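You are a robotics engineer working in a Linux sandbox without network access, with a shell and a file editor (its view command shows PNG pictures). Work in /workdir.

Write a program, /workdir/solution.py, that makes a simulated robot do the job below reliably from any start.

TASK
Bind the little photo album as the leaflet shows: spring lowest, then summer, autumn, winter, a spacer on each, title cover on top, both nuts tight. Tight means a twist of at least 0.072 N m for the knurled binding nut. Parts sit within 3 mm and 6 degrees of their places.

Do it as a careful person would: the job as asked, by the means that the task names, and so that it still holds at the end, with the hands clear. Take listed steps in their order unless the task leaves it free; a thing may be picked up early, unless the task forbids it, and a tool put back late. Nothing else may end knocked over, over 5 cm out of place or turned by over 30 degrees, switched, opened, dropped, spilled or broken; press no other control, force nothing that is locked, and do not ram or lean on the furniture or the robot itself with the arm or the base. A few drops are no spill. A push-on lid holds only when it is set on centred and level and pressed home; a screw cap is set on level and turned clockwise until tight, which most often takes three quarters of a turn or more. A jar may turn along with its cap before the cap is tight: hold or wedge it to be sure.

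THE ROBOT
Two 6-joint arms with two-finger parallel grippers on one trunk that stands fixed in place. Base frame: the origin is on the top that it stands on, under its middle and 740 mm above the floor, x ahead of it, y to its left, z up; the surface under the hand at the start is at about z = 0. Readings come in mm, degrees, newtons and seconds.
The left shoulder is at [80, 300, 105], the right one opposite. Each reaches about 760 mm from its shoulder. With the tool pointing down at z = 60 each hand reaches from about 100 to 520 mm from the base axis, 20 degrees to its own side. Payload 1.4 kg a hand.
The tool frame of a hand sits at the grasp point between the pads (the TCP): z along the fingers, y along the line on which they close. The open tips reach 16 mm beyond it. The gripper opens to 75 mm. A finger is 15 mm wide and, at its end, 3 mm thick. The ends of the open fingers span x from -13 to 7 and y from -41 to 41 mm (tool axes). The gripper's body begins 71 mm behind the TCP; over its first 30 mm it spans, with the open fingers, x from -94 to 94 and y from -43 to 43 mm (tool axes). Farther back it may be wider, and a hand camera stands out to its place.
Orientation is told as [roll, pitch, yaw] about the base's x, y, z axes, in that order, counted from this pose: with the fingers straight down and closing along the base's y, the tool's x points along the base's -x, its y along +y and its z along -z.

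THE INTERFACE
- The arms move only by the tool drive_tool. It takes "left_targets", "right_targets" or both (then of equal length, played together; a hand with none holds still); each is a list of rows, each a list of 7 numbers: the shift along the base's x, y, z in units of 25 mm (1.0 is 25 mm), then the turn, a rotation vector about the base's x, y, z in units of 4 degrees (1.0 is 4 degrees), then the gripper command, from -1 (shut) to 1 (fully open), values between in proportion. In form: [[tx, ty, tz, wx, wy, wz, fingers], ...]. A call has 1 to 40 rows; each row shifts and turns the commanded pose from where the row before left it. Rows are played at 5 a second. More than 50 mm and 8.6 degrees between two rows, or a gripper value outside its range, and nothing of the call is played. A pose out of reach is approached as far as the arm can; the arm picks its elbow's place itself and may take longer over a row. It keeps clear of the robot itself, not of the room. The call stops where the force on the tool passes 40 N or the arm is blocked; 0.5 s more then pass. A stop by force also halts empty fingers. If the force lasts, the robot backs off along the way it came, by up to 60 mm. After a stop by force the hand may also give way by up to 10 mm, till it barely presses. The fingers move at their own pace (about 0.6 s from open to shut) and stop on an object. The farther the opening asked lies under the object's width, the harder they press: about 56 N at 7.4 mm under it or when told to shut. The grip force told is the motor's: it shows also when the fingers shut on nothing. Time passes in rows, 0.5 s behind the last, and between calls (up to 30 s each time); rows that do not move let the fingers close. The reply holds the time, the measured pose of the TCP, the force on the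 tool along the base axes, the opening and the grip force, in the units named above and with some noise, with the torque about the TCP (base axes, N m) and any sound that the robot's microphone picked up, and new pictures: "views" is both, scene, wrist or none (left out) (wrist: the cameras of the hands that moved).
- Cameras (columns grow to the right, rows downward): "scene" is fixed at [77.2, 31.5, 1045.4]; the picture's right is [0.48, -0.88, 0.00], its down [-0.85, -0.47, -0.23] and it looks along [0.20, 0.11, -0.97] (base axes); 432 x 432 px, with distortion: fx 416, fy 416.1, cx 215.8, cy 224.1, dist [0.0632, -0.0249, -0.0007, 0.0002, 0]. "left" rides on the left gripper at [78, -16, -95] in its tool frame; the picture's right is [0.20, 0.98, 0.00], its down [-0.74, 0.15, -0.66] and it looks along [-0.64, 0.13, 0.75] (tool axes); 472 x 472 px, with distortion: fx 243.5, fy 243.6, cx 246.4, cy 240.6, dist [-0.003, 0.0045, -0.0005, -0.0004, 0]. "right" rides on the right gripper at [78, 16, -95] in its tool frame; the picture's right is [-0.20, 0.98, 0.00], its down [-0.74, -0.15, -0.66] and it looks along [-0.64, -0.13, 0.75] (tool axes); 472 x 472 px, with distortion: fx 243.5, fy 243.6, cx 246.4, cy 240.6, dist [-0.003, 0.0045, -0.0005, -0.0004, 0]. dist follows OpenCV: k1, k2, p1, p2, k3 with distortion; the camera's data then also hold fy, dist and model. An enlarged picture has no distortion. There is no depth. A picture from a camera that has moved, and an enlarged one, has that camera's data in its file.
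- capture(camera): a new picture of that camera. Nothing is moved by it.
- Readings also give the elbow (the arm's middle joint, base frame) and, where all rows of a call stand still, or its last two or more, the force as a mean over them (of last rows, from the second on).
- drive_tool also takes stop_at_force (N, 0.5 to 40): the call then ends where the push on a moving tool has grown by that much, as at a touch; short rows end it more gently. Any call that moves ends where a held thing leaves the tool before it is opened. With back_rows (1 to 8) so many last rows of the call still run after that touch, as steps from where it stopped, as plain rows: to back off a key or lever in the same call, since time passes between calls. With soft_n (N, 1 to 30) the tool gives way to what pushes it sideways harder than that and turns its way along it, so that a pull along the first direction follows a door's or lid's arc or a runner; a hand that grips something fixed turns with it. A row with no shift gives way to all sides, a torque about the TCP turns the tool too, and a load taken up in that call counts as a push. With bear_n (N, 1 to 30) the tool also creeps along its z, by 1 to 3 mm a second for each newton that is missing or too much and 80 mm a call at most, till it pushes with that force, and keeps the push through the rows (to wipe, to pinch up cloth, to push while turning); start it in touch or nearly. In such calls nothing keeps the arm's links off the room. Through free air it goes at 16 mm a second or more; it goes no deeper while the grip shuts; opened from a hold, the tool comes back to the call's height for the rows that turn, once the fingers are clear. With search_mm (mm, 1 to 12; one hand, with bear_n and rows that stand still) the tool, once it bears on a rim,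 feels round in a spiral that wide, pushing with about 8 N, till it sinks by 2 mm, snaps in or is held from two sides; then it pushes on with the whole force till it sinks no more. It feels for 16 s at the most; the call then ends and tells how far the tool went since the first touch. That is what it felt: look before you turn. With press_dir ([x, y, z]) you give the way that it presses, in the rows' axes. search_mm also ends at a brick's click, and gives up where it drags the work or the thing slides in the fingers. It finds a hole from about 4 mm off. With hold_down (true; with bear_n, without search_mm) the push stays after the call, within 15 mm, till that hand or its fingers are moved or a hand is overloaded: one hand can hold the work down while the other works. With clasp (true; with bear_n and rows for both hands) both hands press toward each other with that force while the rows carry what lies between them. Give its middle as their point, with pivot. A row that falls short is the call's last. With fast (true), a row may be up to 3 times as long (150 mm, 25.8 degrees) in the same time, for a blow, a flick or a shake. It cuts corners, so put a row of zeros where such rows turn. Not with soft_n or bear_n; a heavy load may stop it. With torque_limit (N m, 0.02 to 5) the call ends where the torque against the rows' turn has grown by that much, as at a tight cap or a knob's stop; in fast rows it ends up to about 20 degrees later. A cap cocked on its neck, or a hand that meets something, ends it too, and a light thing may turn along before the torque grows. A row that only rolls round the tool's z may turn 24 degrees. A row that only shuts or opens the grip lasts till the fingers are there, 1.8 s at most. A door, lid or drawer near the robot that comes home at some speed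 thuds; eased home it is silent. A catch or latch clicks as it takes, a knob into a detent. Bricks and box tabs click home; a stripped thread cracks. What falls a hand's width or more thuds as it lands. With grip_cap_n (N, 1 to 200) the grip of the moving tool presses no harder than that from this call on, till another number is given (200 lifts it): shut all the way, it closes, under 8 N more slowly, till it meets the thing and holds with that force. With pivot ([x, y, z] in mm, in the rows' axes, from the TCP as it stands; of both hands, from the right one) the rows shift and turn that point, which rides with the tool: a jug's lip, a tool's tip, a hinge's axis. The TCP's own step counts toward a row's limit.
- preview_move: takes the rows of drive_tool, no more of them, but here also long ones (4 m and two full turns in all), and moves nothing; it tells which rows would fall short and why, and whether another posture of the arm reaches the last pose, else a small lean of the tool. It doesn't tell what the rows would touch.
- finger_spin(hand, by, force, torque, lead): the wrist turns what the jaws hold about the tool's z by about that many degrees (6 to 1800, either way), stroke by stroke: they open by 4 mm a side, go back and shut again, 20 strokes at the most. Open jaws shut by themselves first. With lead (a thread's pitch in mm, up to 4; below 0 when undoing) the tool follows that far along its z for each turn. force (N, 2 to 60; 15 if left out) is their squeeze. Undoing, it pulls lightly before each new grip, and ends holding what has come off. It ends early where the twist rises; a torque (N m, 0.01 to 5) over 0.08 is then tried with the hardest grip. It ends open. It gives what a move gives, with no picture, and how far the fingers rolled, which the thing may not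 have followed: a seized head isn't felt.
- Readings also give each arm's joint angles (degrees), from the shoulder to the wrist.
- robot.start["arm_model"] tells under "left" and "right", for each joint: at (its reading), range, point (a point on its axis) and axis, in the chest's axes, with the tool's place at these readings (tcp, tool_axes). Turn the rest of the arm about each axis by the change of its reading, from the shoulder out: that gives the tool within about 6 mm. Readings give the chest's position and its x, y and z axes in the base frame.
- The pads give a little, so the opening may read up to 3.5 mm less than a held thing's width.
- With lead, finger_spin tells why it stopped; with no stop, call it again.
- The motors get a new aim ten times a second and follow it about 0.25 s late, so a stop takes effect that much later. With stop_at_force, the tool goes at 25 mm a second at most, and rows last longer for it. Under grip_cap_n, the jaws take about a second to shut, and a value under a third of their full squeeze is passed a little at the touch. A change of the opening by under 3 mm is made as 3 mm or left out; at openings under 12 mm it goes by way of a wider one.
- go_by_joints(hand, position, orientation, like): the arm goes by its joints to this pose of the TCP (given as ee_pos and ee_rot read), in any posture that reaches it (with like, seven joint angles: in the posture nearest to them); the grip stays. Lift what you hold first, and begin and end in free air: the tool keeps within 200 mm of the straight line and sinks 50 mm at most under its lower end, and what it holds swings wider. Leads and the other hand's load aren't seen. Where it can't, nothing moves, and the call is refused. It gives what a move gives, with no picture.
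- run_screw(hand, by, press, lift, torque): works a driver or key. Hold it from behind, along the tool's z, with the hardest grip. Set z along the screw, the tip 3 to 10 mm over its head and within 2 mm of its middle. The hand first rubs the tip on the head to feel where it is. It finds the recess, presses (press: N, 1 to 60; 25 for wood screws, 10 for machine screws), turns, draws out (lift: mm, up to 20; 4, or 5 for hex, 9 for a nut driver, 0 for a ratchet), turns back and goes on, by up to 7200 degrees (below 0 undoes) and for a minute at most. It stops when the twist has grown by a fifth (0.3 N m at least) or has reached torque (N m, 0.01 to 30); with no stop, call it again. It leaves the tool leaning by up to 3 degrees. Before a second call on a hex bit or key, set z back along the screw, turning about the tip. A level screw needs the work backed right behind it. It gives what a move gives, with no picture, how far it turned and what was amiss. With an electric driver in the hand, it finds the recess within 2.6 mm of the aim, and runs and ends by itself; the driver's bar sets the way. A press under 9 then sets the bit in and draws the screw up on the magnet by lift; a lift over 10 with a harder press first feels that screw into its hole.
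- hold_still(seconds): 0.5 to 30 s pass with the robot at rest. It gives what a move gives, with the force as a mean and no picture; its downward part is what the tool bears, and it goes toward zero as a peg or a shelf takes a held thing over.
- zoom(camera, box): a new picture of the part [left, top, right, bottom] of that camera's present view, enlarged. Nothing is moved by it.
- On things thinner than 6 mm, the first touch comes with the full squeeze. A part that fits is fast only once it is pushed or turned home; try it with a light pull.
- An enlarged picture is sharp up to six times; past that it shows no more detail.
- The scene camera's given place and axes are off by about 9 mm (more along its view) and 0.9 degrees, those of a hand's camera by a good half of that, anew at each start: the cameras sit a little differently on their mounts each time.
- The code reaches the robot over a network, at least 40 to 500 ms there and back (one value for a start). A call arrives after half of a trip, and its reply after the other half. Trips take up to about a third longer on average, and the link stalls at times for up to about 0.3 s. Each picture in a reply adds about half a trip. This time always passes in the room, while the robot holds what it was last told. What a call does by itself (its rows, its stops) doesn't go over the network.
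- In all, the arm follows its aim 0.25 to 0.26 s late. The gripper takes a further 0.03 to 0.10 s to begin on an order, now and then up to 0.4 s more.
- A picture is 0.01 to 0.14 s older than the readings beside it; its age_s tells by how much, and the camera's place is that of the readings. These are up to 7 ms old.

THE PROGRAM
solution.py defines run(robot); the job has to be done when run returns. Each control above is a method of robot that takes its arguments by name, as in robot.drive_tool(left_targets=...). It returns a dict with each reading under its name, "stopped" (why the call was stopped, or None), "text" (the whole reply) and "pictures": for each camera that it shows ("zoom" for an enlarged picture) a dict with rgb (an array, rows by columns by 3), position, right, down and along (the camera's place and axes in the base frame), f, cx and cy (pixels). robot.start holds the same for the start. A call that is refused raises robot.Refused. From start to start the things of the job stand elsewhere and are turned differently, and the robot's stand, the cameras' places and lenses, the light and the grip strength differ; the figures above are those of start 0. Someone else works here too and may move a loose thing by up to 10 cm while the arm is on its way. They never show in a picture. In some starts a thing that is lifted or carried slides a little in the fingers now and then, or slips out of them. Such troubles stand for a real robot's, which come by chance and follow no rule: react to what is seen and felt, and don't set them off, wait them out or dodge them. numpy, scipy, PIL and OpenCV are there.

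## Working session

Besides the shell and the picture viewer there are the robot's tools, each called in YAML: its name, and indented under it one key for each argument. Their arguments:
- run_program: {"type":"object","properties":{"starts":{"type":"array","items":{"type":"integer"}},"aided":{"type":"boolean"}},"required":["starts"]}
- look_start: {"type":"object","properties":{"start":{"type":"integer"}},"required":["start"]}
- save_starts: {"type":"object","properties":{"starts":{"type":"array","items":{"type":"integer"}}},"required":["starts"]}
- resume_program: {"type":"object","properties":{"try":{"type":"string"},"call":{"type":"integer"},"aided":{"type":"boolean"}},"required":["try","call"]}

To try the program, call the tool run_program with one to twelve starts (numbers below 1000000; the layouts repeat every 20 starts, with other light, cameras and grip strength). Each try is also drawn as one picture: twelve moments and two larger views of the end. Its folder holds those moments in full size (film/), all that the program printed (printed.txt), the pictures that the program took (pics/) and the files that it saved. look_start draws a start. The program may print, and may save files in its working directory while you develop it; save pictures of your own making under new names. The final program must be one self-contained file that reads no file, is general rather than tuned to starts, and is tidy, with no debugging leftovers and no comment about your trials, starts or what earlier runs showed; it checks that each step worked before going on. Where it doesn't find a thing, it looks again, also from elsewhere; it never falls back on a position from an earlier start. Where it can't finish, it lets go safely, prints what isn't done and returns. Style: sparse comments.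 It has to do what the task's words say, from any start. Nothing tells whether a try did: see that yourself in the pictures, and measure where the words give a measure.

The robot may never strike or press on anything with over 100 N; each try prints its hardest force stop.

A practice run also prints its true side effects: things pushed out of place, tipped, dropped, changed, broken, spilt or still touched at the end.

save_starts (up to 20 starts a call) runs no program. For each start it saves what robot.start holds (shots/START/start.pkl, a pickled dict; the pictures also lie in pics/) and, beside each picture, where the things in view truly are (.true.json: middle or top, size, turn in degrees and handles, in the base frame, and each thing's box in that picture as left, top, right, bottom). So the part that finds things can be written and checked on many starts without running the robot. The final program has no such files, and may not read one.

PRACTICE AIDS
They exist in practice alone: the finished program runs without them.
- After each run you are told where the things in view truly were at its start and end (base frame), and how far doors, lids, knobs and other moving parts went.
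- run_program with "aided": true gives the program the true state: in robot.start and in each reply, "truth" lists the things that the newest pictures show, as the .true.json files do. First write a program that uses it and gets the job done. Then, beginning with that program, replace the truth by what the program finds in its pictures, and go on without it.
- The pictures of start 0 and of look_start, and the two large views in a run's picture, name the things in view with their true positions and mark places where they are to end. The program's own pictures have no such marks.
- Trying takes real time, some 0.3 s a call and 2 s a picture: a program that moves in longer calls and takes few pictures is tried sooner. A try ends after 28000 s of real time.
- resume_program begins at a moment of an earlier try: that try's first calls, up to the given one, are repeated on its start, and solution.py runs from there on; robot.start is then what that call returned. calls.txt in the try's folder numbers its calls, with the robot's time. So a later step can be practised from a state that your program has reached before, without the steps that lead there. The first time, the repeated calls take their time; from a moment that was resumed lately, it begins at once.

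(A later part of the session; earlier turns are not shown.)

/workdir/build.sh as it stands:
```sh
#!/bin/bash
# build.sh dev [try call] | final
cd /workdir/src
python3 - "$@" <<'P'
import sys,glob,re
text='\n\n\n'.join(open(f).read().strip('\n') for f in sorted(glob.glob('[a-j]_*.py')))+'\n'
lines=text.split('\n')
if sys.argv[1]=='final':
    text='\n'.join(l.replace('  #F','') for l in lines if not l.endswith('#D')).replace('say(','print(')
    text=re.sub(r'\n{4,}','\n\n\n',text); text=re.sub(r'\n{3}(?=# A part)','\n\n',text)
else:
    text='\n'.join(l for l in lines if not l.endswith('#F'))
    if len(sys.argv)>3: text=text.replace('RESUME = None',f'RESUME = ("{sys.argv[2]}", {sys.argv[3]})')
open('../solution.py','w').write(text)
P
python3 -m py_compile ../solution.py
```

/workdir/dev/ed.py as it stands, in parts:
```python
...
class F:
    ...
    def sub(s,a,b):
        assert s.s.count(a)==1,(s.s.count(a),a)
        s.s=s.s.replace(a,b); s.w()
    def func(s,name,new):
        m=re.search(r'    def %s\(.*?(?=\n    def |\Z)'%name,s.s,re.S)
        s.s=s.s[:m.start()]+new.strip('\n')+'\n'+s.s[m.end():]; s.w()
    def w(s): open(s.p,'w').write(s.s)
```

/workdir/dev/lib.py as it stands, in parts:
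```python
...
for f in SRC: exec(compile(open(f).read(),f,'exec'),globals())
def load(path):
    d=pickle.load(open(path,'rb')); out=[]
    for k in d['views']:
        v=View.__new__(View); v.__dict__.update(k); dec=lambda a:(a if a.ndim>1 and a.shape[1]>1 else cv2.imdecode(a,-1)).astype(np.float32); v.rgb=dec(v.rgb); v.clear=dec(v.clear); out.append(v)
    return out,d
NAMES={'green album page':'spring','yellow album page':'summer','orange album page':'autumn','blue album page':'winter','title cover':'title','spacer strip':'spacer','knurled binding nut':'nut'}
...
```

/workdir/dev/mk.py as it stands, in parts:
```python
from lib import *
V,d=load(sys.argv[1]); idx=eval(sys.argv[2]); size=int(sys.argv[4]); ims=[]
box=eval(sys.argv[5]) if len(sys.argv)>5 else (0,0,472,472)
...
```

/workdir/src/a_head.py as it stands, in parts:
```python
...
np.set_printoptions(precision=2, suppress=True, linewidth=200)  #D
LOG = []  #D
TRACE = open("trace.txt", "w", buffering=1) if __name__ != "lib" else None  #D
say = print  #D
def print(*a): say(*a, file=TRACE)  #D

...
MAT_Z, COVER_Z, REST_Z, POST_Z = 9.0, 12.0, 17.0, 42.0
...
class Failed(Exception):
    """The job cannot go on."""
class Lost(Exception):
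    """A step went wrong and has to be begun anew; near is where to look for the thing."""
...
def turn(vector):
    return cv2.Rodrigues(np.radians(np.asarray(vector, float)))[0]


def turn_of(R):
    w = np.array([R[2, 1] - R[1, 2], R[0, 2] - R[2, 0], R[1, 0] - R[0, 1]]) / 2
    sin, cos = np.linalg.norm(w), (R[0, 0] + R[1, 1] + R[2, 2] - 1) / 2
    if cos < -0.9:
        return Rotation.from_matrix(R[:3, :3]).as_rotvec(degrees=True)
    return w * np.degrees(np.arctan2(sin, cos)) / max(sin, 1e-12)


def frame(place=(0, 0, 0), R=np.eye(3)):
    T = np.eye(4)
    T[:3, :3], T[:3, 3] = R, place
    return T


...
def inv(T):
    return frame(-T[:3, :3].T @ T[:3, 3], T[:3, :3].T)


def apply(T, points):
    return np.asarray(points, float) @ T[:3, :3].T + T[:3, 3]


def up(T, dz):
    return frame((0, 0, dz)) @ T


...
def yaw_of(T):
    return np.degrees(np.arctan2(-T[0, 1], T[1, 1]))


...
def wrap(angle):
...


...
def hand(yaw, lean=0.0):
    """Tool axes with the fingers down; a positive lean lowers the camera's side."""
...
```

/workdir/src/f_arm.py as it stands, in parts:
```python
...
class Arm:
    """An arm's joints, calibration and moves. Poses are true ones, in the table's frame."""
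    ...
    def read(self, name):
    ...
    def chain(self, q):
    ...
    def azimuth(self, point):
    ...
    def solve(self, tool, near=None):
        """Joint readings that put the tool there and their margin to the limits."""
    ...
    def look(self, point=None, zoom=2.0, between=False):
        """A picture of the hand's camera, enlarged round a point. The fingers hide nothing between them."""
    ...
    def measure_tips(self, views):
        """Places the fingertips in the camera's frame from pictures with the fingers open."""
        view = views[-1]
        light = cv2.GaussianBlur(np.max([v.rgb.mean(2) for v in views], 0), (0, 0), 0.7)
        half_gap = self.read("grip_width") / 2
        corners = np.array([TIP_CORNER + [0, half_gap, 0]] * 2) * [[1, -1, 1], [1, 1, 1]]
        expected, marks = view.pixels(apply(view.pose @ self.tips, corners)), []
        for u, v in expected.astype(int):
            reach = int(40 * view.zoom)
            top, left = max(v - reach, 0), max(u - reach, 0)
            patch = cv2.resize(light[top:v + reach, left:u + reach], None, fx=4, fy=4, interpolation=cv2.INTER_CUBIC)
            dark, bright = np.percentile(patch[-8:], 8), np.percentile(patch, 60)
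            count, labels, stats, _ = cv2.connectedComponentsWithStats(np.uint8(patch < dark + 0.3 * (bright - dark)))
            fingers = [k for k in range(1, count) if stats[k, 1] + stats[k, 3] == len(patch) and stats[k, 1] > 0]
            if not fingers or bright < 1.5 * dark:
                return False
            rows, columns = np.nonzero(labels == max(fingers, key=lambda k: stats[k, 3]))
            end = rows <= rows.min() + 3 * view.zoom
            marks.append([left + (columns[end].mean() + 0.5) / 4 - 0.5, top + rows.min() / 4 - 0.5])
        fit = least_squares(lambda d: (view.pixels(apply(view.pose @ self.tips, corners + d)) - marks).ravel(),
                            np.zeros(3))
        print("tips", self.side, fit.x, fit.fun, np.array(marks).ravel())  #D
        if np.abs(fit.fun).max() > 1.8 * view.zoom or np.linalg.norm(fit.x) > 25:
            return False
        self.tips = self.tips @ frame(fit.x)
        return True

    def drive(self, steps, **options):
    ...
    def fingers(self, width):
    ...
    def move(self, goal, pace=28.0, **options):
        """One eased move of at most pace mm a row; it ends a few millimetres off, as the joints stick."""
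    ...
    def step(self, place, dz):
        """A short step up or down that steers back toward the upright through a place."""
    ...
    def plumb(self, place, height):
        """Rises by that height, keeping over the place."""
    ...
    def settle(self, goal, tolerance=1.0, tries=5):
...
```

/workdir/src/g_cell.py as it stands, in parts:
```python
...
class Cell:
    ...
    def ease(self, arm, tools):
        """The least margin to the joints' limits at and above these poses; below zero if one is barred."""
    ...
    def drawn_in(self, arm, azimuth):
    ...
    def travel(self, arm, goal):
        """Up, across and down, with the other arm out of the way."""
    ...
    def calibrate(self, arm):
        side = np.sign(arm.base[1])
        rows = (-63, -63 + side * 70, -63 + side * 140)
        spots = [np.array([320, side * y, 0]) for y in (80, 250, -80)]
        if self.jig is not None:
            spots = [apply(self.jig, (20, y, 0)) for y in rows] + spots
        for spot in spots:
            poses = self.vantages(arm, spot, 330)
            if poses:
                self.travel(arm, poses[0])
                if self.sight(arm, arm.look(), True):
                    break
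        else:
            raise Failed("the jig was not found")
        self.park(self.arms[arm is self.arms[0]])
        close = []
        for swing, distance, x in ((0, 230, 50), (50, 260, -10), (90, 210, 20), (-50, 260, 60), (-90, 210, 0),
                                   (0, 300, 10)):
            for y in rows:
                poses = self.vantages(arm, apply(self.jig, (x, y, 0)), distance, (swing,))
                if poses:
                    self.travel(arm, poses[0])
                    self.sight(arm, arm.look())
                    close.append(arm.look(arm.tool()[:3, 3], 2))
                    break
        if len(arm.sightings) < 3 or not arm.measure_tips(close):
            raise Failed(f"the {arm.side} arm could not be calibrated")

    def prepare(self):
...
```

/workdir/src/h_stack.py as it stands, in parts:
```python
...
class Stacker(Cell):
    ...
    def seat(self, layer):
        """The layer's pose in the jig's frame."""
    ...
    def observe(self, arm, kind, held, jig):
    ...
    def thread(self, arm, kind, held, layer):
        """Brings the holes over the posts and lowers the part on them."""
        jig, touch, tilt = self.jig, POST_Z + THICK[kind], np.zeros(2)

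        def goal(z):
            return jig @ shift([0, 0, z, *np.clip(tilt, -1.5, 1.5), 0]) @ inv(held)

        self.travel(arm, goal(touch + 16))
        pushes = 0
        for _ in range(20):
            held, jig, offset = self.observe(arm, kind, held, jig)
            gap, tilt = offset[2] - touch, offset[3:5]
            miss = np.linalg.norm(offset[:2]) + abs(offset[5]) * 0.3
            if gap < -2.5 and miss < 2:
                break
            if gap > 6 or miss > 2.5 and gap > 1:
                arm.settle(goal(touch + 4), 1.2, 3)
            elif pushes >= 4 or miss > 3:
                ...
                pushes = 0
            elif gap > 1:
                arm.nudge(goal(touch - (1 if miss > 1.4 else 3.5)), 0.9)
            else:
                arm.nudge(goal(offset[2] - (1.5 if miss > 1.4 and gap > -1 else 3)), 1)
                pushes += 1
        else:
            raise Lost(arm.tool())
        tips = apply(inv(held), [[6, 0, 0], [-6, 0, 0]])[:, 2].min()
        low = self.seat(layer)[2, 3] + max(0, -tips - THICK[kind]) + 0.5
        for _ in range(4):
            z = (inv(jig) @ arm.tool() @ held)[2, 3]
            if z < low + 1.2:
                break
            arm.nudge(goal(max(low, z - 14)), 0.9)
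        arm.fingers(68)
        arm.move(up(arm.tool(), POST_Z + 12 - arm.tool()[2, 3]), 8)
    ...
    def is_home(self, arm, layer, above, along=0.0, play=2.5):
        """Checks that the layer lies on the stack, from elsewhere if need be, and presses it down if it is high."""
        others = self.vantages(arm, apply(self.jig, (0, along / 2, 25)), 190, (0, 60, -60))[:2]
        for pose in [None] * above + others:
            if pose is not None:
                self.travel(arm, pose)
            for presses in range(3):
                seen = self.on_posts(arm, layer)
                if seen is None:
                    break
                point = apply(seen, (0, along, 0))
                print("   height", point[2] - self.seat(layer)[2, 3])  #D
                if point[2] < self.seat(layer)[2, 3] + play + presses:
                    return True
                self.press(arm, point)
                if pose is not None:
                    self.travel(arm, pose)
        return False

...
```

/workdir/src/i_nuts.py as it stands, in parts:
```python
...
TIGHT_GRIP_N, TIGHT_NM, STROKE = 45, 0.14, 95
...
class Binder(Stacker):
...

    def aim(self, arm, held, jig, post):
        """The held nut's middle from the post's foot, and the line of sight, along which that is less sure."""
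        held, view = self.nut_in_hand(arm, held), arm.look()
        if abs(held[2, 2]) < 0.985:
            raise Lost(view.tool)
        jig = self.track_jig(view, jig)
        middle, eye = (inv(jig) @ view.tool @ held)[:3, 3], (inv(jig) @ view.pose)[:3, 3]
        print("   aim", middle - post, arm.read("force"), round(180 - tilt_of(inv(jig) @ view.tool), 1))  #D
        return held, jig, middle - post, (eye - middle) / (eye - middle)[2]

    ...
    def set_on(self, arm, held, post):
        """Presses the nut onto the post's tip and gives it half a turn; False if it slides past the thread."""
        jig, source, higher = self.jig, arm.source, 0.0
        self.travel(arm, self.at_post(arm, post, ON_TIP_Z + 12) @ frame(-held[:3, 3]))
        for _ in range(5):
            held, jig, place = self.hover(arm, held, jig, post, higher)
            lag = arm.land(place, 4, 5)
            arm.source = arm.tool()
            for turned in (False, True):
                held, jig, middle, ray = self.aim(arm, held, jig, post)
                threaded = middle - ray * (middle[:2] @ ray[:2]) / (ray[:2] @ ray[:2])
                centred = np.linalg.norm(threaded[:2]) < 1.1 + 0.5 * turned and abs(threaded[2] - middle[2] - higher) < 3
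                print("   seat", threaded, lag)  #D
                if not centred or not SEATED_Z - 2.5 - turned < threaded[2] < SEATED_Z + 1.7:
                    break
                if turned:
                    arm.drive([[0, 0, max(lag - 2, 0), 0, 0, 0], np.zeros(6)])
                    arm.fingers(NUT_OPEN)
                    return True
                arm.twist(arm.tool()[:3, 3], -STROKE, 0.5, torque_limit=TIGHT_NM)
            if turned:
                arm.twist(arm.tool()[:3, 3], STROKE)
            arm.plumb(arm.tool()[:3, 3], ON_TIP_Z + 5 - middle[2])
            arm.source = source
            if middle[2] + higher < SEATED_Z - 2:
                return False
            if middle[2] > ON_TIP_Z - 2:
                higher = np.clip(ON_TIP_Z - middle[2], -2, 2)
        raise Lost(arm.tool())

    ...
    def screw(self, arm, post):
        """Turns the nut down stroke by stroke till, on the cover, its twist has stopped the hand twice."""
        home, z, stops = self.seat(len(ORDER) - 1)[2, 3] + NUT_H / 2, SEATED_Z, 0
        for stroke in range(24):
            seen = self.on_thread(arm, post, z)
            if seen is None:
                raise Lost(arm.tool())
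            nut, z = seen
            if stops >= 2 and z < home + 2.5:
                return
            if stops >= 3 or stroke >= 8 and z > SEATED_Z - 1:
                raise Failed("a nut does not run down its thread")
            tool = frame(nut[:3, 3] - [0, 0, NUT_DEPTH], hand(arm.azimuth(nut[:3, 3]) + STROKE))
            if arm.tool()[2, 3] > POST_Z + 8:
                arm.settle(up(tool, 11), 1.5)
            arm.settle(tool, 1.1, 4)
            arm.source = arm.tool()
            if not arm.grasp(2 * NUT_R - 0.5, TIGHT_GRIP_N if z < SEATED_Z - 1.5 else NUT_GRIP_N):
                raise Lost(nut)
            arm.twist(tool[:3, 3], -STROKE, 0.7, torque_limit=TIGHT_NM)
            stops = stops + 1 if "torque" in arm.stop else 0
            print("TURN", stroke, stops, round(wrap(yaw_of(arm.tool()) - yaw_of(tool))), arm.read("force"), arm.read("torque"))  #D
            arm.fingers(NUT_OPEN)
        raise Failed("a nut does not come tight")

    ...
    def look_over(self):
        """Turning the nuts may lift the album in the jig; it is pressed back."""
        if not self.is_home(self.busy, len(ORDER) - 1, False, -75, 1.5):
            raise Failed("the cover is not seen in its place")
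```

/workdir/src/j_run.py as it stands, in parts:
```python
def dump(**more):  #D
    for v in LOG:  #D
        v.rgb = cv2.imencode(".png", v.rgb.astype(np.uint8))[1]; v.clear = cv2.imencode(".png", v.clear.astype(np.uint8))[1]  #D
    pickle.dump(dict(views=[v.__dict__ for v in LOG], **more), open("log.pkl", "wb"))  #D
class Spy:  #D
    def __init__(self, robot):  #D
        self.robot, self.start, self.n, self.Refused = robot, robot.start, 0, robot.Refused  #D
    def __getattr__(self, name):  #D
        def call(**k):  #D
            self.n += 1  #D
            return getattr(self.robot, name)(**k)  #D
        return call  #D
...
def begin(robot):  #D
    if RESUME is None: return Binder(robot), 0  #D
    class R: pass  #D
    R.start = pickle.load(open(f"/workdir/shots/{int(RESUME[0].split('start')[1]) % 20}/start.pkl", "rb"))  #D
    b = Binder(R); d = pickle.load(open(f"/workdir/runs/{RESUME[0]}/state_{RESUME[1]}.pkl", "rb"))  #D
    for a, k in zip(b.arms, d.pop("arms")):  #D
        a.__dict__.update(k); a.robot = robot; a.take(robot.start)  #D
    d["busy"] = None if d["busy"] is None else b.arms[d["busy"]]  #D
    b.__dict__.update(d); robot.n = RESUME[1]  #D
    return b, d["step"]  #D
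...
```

```bash
cd /workdir; awk '/STATE 181 4/{f=1} f' runs/030_start24/trace.txt | grep "offset\|plan\|width\|settle\|grip err" | cut -c1-110; echo; for s in 20 21 23 24 26 27 29 31 34 35; do echo -n "$s: "; awk '/^STATE/{if(n)printf "%d ",n; n=0} /   offset/{n++} END{print n}' runs/030_start$s/trace.txt; done
```

```text
plan spacer left (90, 0, 0, np.float64(14.549664441378127))
   grip error [ 0.4  -1.35 11.25 -2.17  0.84  0.45]
      settle [ 0.41 -1.5  11.26] [-2.22  0.7   0.45]
      settle [-0.18  0.71  3.69] [-1.01  0.12  0.18]
      settle [-1.99 -0.29 -0.6 ] [-0.21  0.22  0.07]
      settle [-1.41 -0.06 -0.99] [-0.21  0.22  0.07]
      settle [-0.16 -0.37 -0.4 ] [-0.19  0.12  0.07]
   grip error [ 1.32  0.06  0.12 -0.24  0.29  0.43]
   width 55.8 17.6
   offset [ 0.11 -0.29 62.56  3.04  0.48  0.5 ] [-0.4  0.6  0.8]
      settle [ 0.11 -0.19 13.56] [1.54 0.09 0.5 ]
      settle [-1.06  0.8   2.32] [ 0.43  0.1  -0.04]
      settle [-0.89  0.12  0.27] [-0.12  0.43  0.15]
   offset [ 0.44 -1.09 49.61 -0.97  0.57  0.16] [ 0.8 -1.   1.7]
   offset [ 1.17  0.57 44.13 -2.04  0.31  0.23] [0.2 0.2 1. ]
   offset [ 1.14  0.43 44.18 -2.08  0.29  0.3 ] [0.  0.  4.4]
   offset [ 1.04  0.04 44.33 -1.69 -0.34 -0.05] [2.1 0.5 7.5]
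   offset [ 0.92 -0.27 44.34 -1.88 -0.84 -0.09] [0.9 2.3 9. ]
   offset [ 0.88 -0.89 44.15 -2.23 -0.17 -0.36] [0.5 1.5 9.7]
   offset [-3.4  -1.21 50.36 -1.65  1.43 -0.3 ] [-1.1  0.6 -0.6]
      settle [-3.31 -1.44  1.35] [-0.16 -0.01 -0.3 ]
      settle [-2.71 -0.5   0.79] [-0.19  0.01 -0.28]
      settle [-1.61  1.48 -0.24] [ 0.48  0.29 -0.2 ]
   offset [ 0.95  0.5  49.06 -0.86  1.56  0.3 ] [-0.1 -0.2  0.1]
   offset [ 2.04  0.5  44.46 -1.07  0.76  0.12] [-0.2 -0.1  2.1]
   offset [ 2.    0.49 44.39 -1.02  0.88  0.29] [1.1 1.2 1.7]
   offset [ 1.93  0.41 44.26 -0.97  0.57  0.29] [1.5 0.8 2.6]
   offset [ 1.48 -0.01 44.27 -1.12  0.05  0.14] [0.7 2.1 4.3]
   offset [ 1.41 -0.16 44.32 -1.17 -0.07  0.12] [1.8 1.4 5.6]
   offset [-6.13 -0.51 54.77 -0.77  1.83  0.04] [ 0.  -0.5 -1.3]
      settle [-6.12 -0.9   5.77] [-0.02  0.32  0.04]
      settle [-4.46 -0.65  2.38] [-0.13  0.33 -0.04]
      settle [-0.22 -0.29 -0.22] [-0.12  0.24 -0.04]
   offset [ 1.06 -0.83 49.4  -0.76  1.81 -0.04] [-0.5 -0.2  0.2]
   offset [ 2.2  -0.73 44.33 -0.99  0.92 -0.07] [1.5 1.3 1.5]
   offset [ 2.13 -0.68 44.19 -1.08  0.42 -0.23] [ 1.  -0.2  2.9]
   offset [ 2.03 -0.63 44.28 -1.15 -0.13 -0.31] [1.5 0.  3.3]
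   offset [ 1.98 -0.64 44.52 -1.39 -0.39 -0.03] [1.5 0.8 4.8]
      settle [ 0.32 -1.33 11.35] [ 0.39  0.15 -0.11]
      settle [0.09 0.11 2.  ] [ 0.31 -0.06 -0.01]
      settle [-0.5   0.17  0.5 ] [ 0.31 -0.06 -0.01]

20: 4 3 4 5 4 4 4 5 4 0
21: 4 4 3 4 4 4 0
23: 3 4 4 4 3 4 4 3 14 0
24: 4 5 5 20
26: 4 5 4 2
27: 4 5 3 4 4 4 3 5 5 0
29: 4 4 4 10 3
31: 4 3 4 3 4 4 4 4 5 0
34: 4 3 4 4 4 4 4 4 5 0
35: 3 3 5 4 4 4 5 4 13 0
```

```bash
cd /workdir/dev && python3 - <<'E'
from ed import F
f=F('a_head.py')
f.sub('LOG = []  #D\n','''class Log:  #D
    n, recent, out = 0, [], None  #D
    def __len__(self): return self.n  #D
    def append(self, view):  #D
        self.n += 1; self.recent.append(view); self.flush(4)  #D
    def flush(self, keep):  #D
        self.out = self.out or open("log.pkl", "wb")  #D
        while len(self.recent) > keep:  #D
            d = dict(self.recent.pop(0).__dict__)  #D
            for k in ("rgb", "clear"): d[k] = cv2.imencode(".png", d[k].astype(np.uint8), [cv2.IMWRITE_PNG_COMPRESSION, 1])[1]  #D
            pickle.dump(d, self.out); self.out.flush()  #D
LOG = Log()  #D
''')
f=F('j_run.py')
a=f.s.index('def dump'); b=f.s.index('class Spy')
f.s=f.s[:a]+'''def dump(**more):  #D
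    LOG.flush(0); pickle.dump(more, LOG.out); LOG.out.flush()  #D
    u = __import__("resource").getrusage(0); print("USAGE", round(u.ru_utime + u.ru_stime), "s", u.ru_maxrss // 1024, "MB")  #D
'''+f.s[b:]; f.w()
f=F('f_arm.py')
f.func('land','''
    def land(self, place, gap, force, most=26):
        """Sinks, steering through the gap under the place, till it pushes with about that force; gives its lag."""
        top, idle, depth, lag = self.tool()[2, 3], self.read("force")[2], 0.0, 0.0
        while depth < 26 and self.tool()[2, 3] > place[2] - most:
            free = self.tool()[2, 3] > place[2] - gap and depth < 10
            depth += 1.25 if free else 2
            self.step(place if free else None, -1.25 if free else -2)
            lag = depth - (top - self.tool()[2, 3])
            if lag > 6 + force or lag > 4 and self.read("force")[2] - idle > force - 1:
                break
        return lag
''')
f.sub('''        light = cv2.GaussianBlur(np.max([v.rgb.mean(2) for v in views], 0), (0, 0), 0.7)
''','''        lights = [v.rgb.mean(2) + 1.5 * np.maximum(v.rgb[..., 2] - 1.15 * v.rgb[..., 0], 0) for v in views]
        light = cv2.GaussianBlur(np.max(lights, 0), (0, 0), 0.7)
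''')
f.func('twist','''
    def twist(self, place, yaw, press=0.0, axes=np.eye(3), **options):
        """Turns the upright tool about a place to that yaw from the arm's own direction, pressing by some mm."""
        start = wrap(yaw_of(self.tool()) - self.azimuth(place))
        first, q, tcps = self.tool(), self.q, [self.chain(self.q)[0]]
        n = 2 + int(abs(yaw - start) / 6.5)
        lean = turn_of(first[:3, :3] @ (axes @ hand(self.azimuth(place) + start)).T)
        for s in np.arange(1, n + 1) / n:
            rest = max(0.0, 1 - 4 * s)
            R = turn(rest * lean) @ axes @ hand(self.azimuth(place) + start + s * (yaw - start))
            q, margin = self.solve(frame(place + rest * (first[:3, 3] - place), R), q)
            if margin < 0:
                break
            tcps.append(self.chain(q)[0])
        steps = [np.r_[b[:3, 3] - a[:3, 3], turn_of(b @ inv(a))] for a, b in zip(tcps, tcps[1:])]
        down = np.array([0, 0, -press, 0, 0, 0])
        return self.drive([down, *steps, 0 * down, -0.85 * down, 0 * down], **options)
''')
f=F('g_cell.py')
f.sub('''        if len(arm.sightings) < 3 or not arm.measure_tips(close):
            raise Failed(f"the {arm.side} arm could not be calibrated")
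''','''        for azimuth in side * np.array([60, 30, 0, -30]) if len(arm.sightings) >= 3 else ():
            if arm.measure_tips(close):
                return
            pose = self.drawn_in(arm, azimuth)
            if self.ease(arm, [pose]) > 2:
                self.travel(arm, pose)
                close.append(arm.look(arm.tool()[:3, 3], 2))
        raise Failed(f"the {arm.side} arm could not be calibrated")
''')
f=F('h_stack.py')
a=f.s.index('        pushes = 0\n'); b=f.s.index('        tips = apply(inv(held)')
f.s=f.s[:a]+'''        hovers = 0
        for _ in range(30):
            held, jig, offset = self.observe(arm, kind, held, jig)
            gap, tilt = offset[2] - touch, offset[3:5]
            miss = np.linalg.norm(offset[:2]) + abs(offset[5]) * 0.3
            if gap < -2.5 and miss < 2:
                break
            if gap < 1.5:
                arm.plumb(arm.tool()[:3, 3], 4.5 - gap)
                hovers = 0
            elif gap > 6.5 or miss > 1 + 0.15 * hovers:
                arm.settle(goal(touch + 4), 0.7, 4)
                hovers += 1
            else:
                arm.land(goal(touch + 4)[:3, 3], 4.3, 4, 8.5)
        else:
            raise Lost(arm.tool())
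'''+f.s[b:]; f.w()
f.func('press','''
    def press(self, arm, point, slide):
        """Pushes lightly on a point of the jig's frame with the shut fingers, and slides them along its x."""
        tools = [self.jig @ frame(point, hand(yaw)) @ frame((4, 0, 0)) for yaw in (0, 30, -30, 60, -60)]
        tool = max(tools, key=lambda tool: self.ease(arm, [tool]))
        self.travel(arm, up(tool, POST_Z + 20 - tool[2, 3]))
        arm.fingers(0)
        arm.settle(up(tool, 6), 1.5)
        lag = arm.land(tool[:3, 3], 0, 4)
        way = np.r_[self.jig[:3, 0] * slide / 8, 0, 0, 0]
        arm.drive([way] * 8 + [0 * way] * 2 + [-0.3 * way] * 4 + [[0, 0, lag / 2, 0, 0, 0]] * 2)
        arm.move(up(arm.tool(), POST_Z + 20 - tool[2, 3]), 8)
        arm.fingers(68)
''')
f.sub("self.press(arm, point)","self.press(arm, point, (max(0, -point[0]) + 6 + 2 * presses) * (along < 0))")
f.sub("self.seat(layer)[2, 3] + play + presses:","self.seat(layer)[2, 3] + play + (presses == 2):")
f=F('i_nuts.py')
f.sub("-75, 1.5):","-100, 1.2):")
f.sub('''"""Turning the nuts may lift the album in the jig; it is pressed back."""''','''"""Turning the nuts may swing the album's far end onto a block; it is wiped back."""''')
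f.sub("arm.twist(arm.tool()[:3, 3], -STROKE, 0.5, torque_limit=TIGHT_NM)","arm.twist(arm.tool()[:3, 3], -STROKE, 0, self.heel(), torque_limit=TIGHT_NM)")
f.sub("arm.twist(tool[:3, 3], -STROKE, 0.7, torque_limit=TIGHT_NM)","arm.twist(tool[:3, 3], -STROKE, 4.5, self.heel(), torque_limit=TIGHT_NM)")
f.sub('''    def aim(self''','''    def heel(self):
        """A slight lean of the turning hand that keeps the album's far end down."""
        return turn(0.4 * self.jig[:3, 0])

    def aim(self''')
s=open('lib.py').read()
s=s.replace("    d=pickle.load(open(path,'rb')); out=[]\n","""    fh=open(path,'rb'); d=pickle.load(fh); out=[]
    if 'views' not in d:
        L=[d]
        try:
            while 1: L.append(pickle.load(fh))
        except Exception: pass
        d=dict(L[-1]) if 'rgb' not in L[-1] else {}; d['views']=[k for k in L if 'rgb' in k]
""").replace("def load(path):","def load(path,only=None):").replace("    for k in d['views']:\n","    for k in d['views']:\n        if only is not None and k['n'] not in only: out.append(None); continue\n")
open('lib.py','w').write(s)
s=open('mk.py').read().replace("V,d=load(sys.argv[1]); idx=eval(sys.argv[2]);","idx=eval(sys.argv[2]); V,d=load(sys.argv[1],set(idx));")
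open('mk.py','w').write(s)
E
python3 - <<'E'
from lib import *
import lib
for r in ('030_start20','030_start22','030_start23','030_start27','030_start30','016_start5','016_start8'):
    V,d=load(f'../runs/{r}/log.pkl',set(range(30)))
    class R: start=pickle.load(open(f'../shots/{int(r.split("start")[1])%20}/start.pkl','rb'))
    old=[l.strip()[:42] for l in open(f'../runs/{r}/trace.txt') if l.startswith('tips')]
    for side,o in zip(('left','right'),old):
        vs=[v for v in V if v is not None and v.side==side and v.zoom>1][:6]
        a=Arm(R,side); a.tips=inv(vs[0].pose)@vs[0].tool
        vs=[v for v in vs if np.allclose(inv(v.pose)@v.tool,a.tips) and np.allclose(v.c,vs[0].c)]
        say(r,len(vs),o,end=' -> '); a.measure_tips(vs)
E
```

```text
030_start20 6 tips left [-0.1   4.02 -1.01] [ 0.17 -0.98 -> tips left [ 0.11  3.97 -1.31] [ 0.17 -0.99 -0.18  1.07] [106.26 204.   392.64 250.75]
030_start20 6 tips right [ 3.85  3.66 -3.39] [-0.12 -0.6 -> tips right [ 4.02  3.7  -3.66] [-0.12 -0.67  0.11  0.61] [100.   240.75 400.31 186.5 ]
030_start22 6 tips left [-2.31 -2.44  3.26] [ 0.01 -0.06 -> tips left [-2.34 -2.42  3.36] [ 0.04 -0.2  -0.04  0.22] [ 85.4  195.5  364.94 244.  ]
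030_start22 6 tips right [ 2.64 -2.91 19.17] [ -5.95 -32 -> tips right [-1.69 -0.41  7.78] [-0.12 -0.72  0.12  0.66] [100.68 235.75 372.79 187.  ]
030_start23 6 tips left [ 4.54  5.89 -6.29] [ 0.06 -0.36 -> tips left [ 4.62  5.87 -6.43] [ 0.06 -0.36 -0.07  0.39] [109.79 199.5  410.82 251.25]
030_start23 6 tips right [-5.65 -3.38  7.73] [-0.17 -0.9 -> tips right [-5.55 -3.36  7.58] [-0.17 -0.97  0.16  0.9 ] [ 97.6  249.25 362.81 201.75]
030_start27 6 tips left [-0.89 -6.5   0.97] [-0.08  0.49 -> tips left [-0.9  -6.49  0.98] [-0.09  0.49  0.09 -0.53] [ 66.62 192.25 353.99 243.25]
030_start27 6 tips right [ 0.57  5.54 -1.64] [-0.16 -0.9 -> tips right [ 0.59  5.53 -1.68] [-0.16 -0.94  0.15  0.86] [112.31 246.   405.43 193.75]
030_start30 6 tips left [ 8.08 -2.83 -0.45] [-0.07  0.42 -> tips left [ 7.97 -2.78 -0.19] [-0.05  0.28  0.05 -0.31] [ 82.06 168.25 379.54 222.  ]
030_start30 6 tips right [ 3.27 -1.44 14.15] [ -5.37 -28 -> tips right [-4.42 -1.78  9.72] [ 0.08  0.47 -0.08 -0.43] [101.85 238.25 366.11 192.5 ]
016_start5 6 tips left [-4.56  6.39 -0.75] [-0.03  0.17 -> tips left [-4.58  6.39 -0.73] [-0.03  0.18  0.03 -0.19] [115.38 216.75 393.11 264.  ]
016_start5 6 tips right [-6.05 -2.97 10.66] [-0.18 -1.0 -> tips right [-6.05 -2.97 10.66] [-0.18 -1.03  0.17  0.96] [101.46 243.25 362.33 196.  ]
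016_start8 6 tips left [ 3.76  4.72 -3.  ] [ 0.17 -0.96 -> tips left [ 3.84  4.58 -3.29] [ 0.22 -1.25 -0.24  1.36] [106.81 195.25 402.28 244.75]
016_start8 6 tips right [-1.75  1.08 -4.38] [-0.06 -0.3 -> tips right [-1.75  1.08 -4.38] [-0.06 -0.35  0.06  0.33] [ 97.33 260.75 389.58 210.75]
```

```bash
cd /workdir && sed -i 's/    if RESUME is None: return Binder(robot), 0  #D/    if RESUME is None or robot.start["time"] < 1: return Binder(robot), 0  #D/' src/j_run.py && python3 -c "
import pickle; print(pickle.load(open('shots/0/start.pkl','rb'))['time'])" && ./build.sh dev 030_start27 703 && rm -rf runs/00* runs/01[0-35789]* runs/02[0-8]*/pics
```

```text
0.0
```

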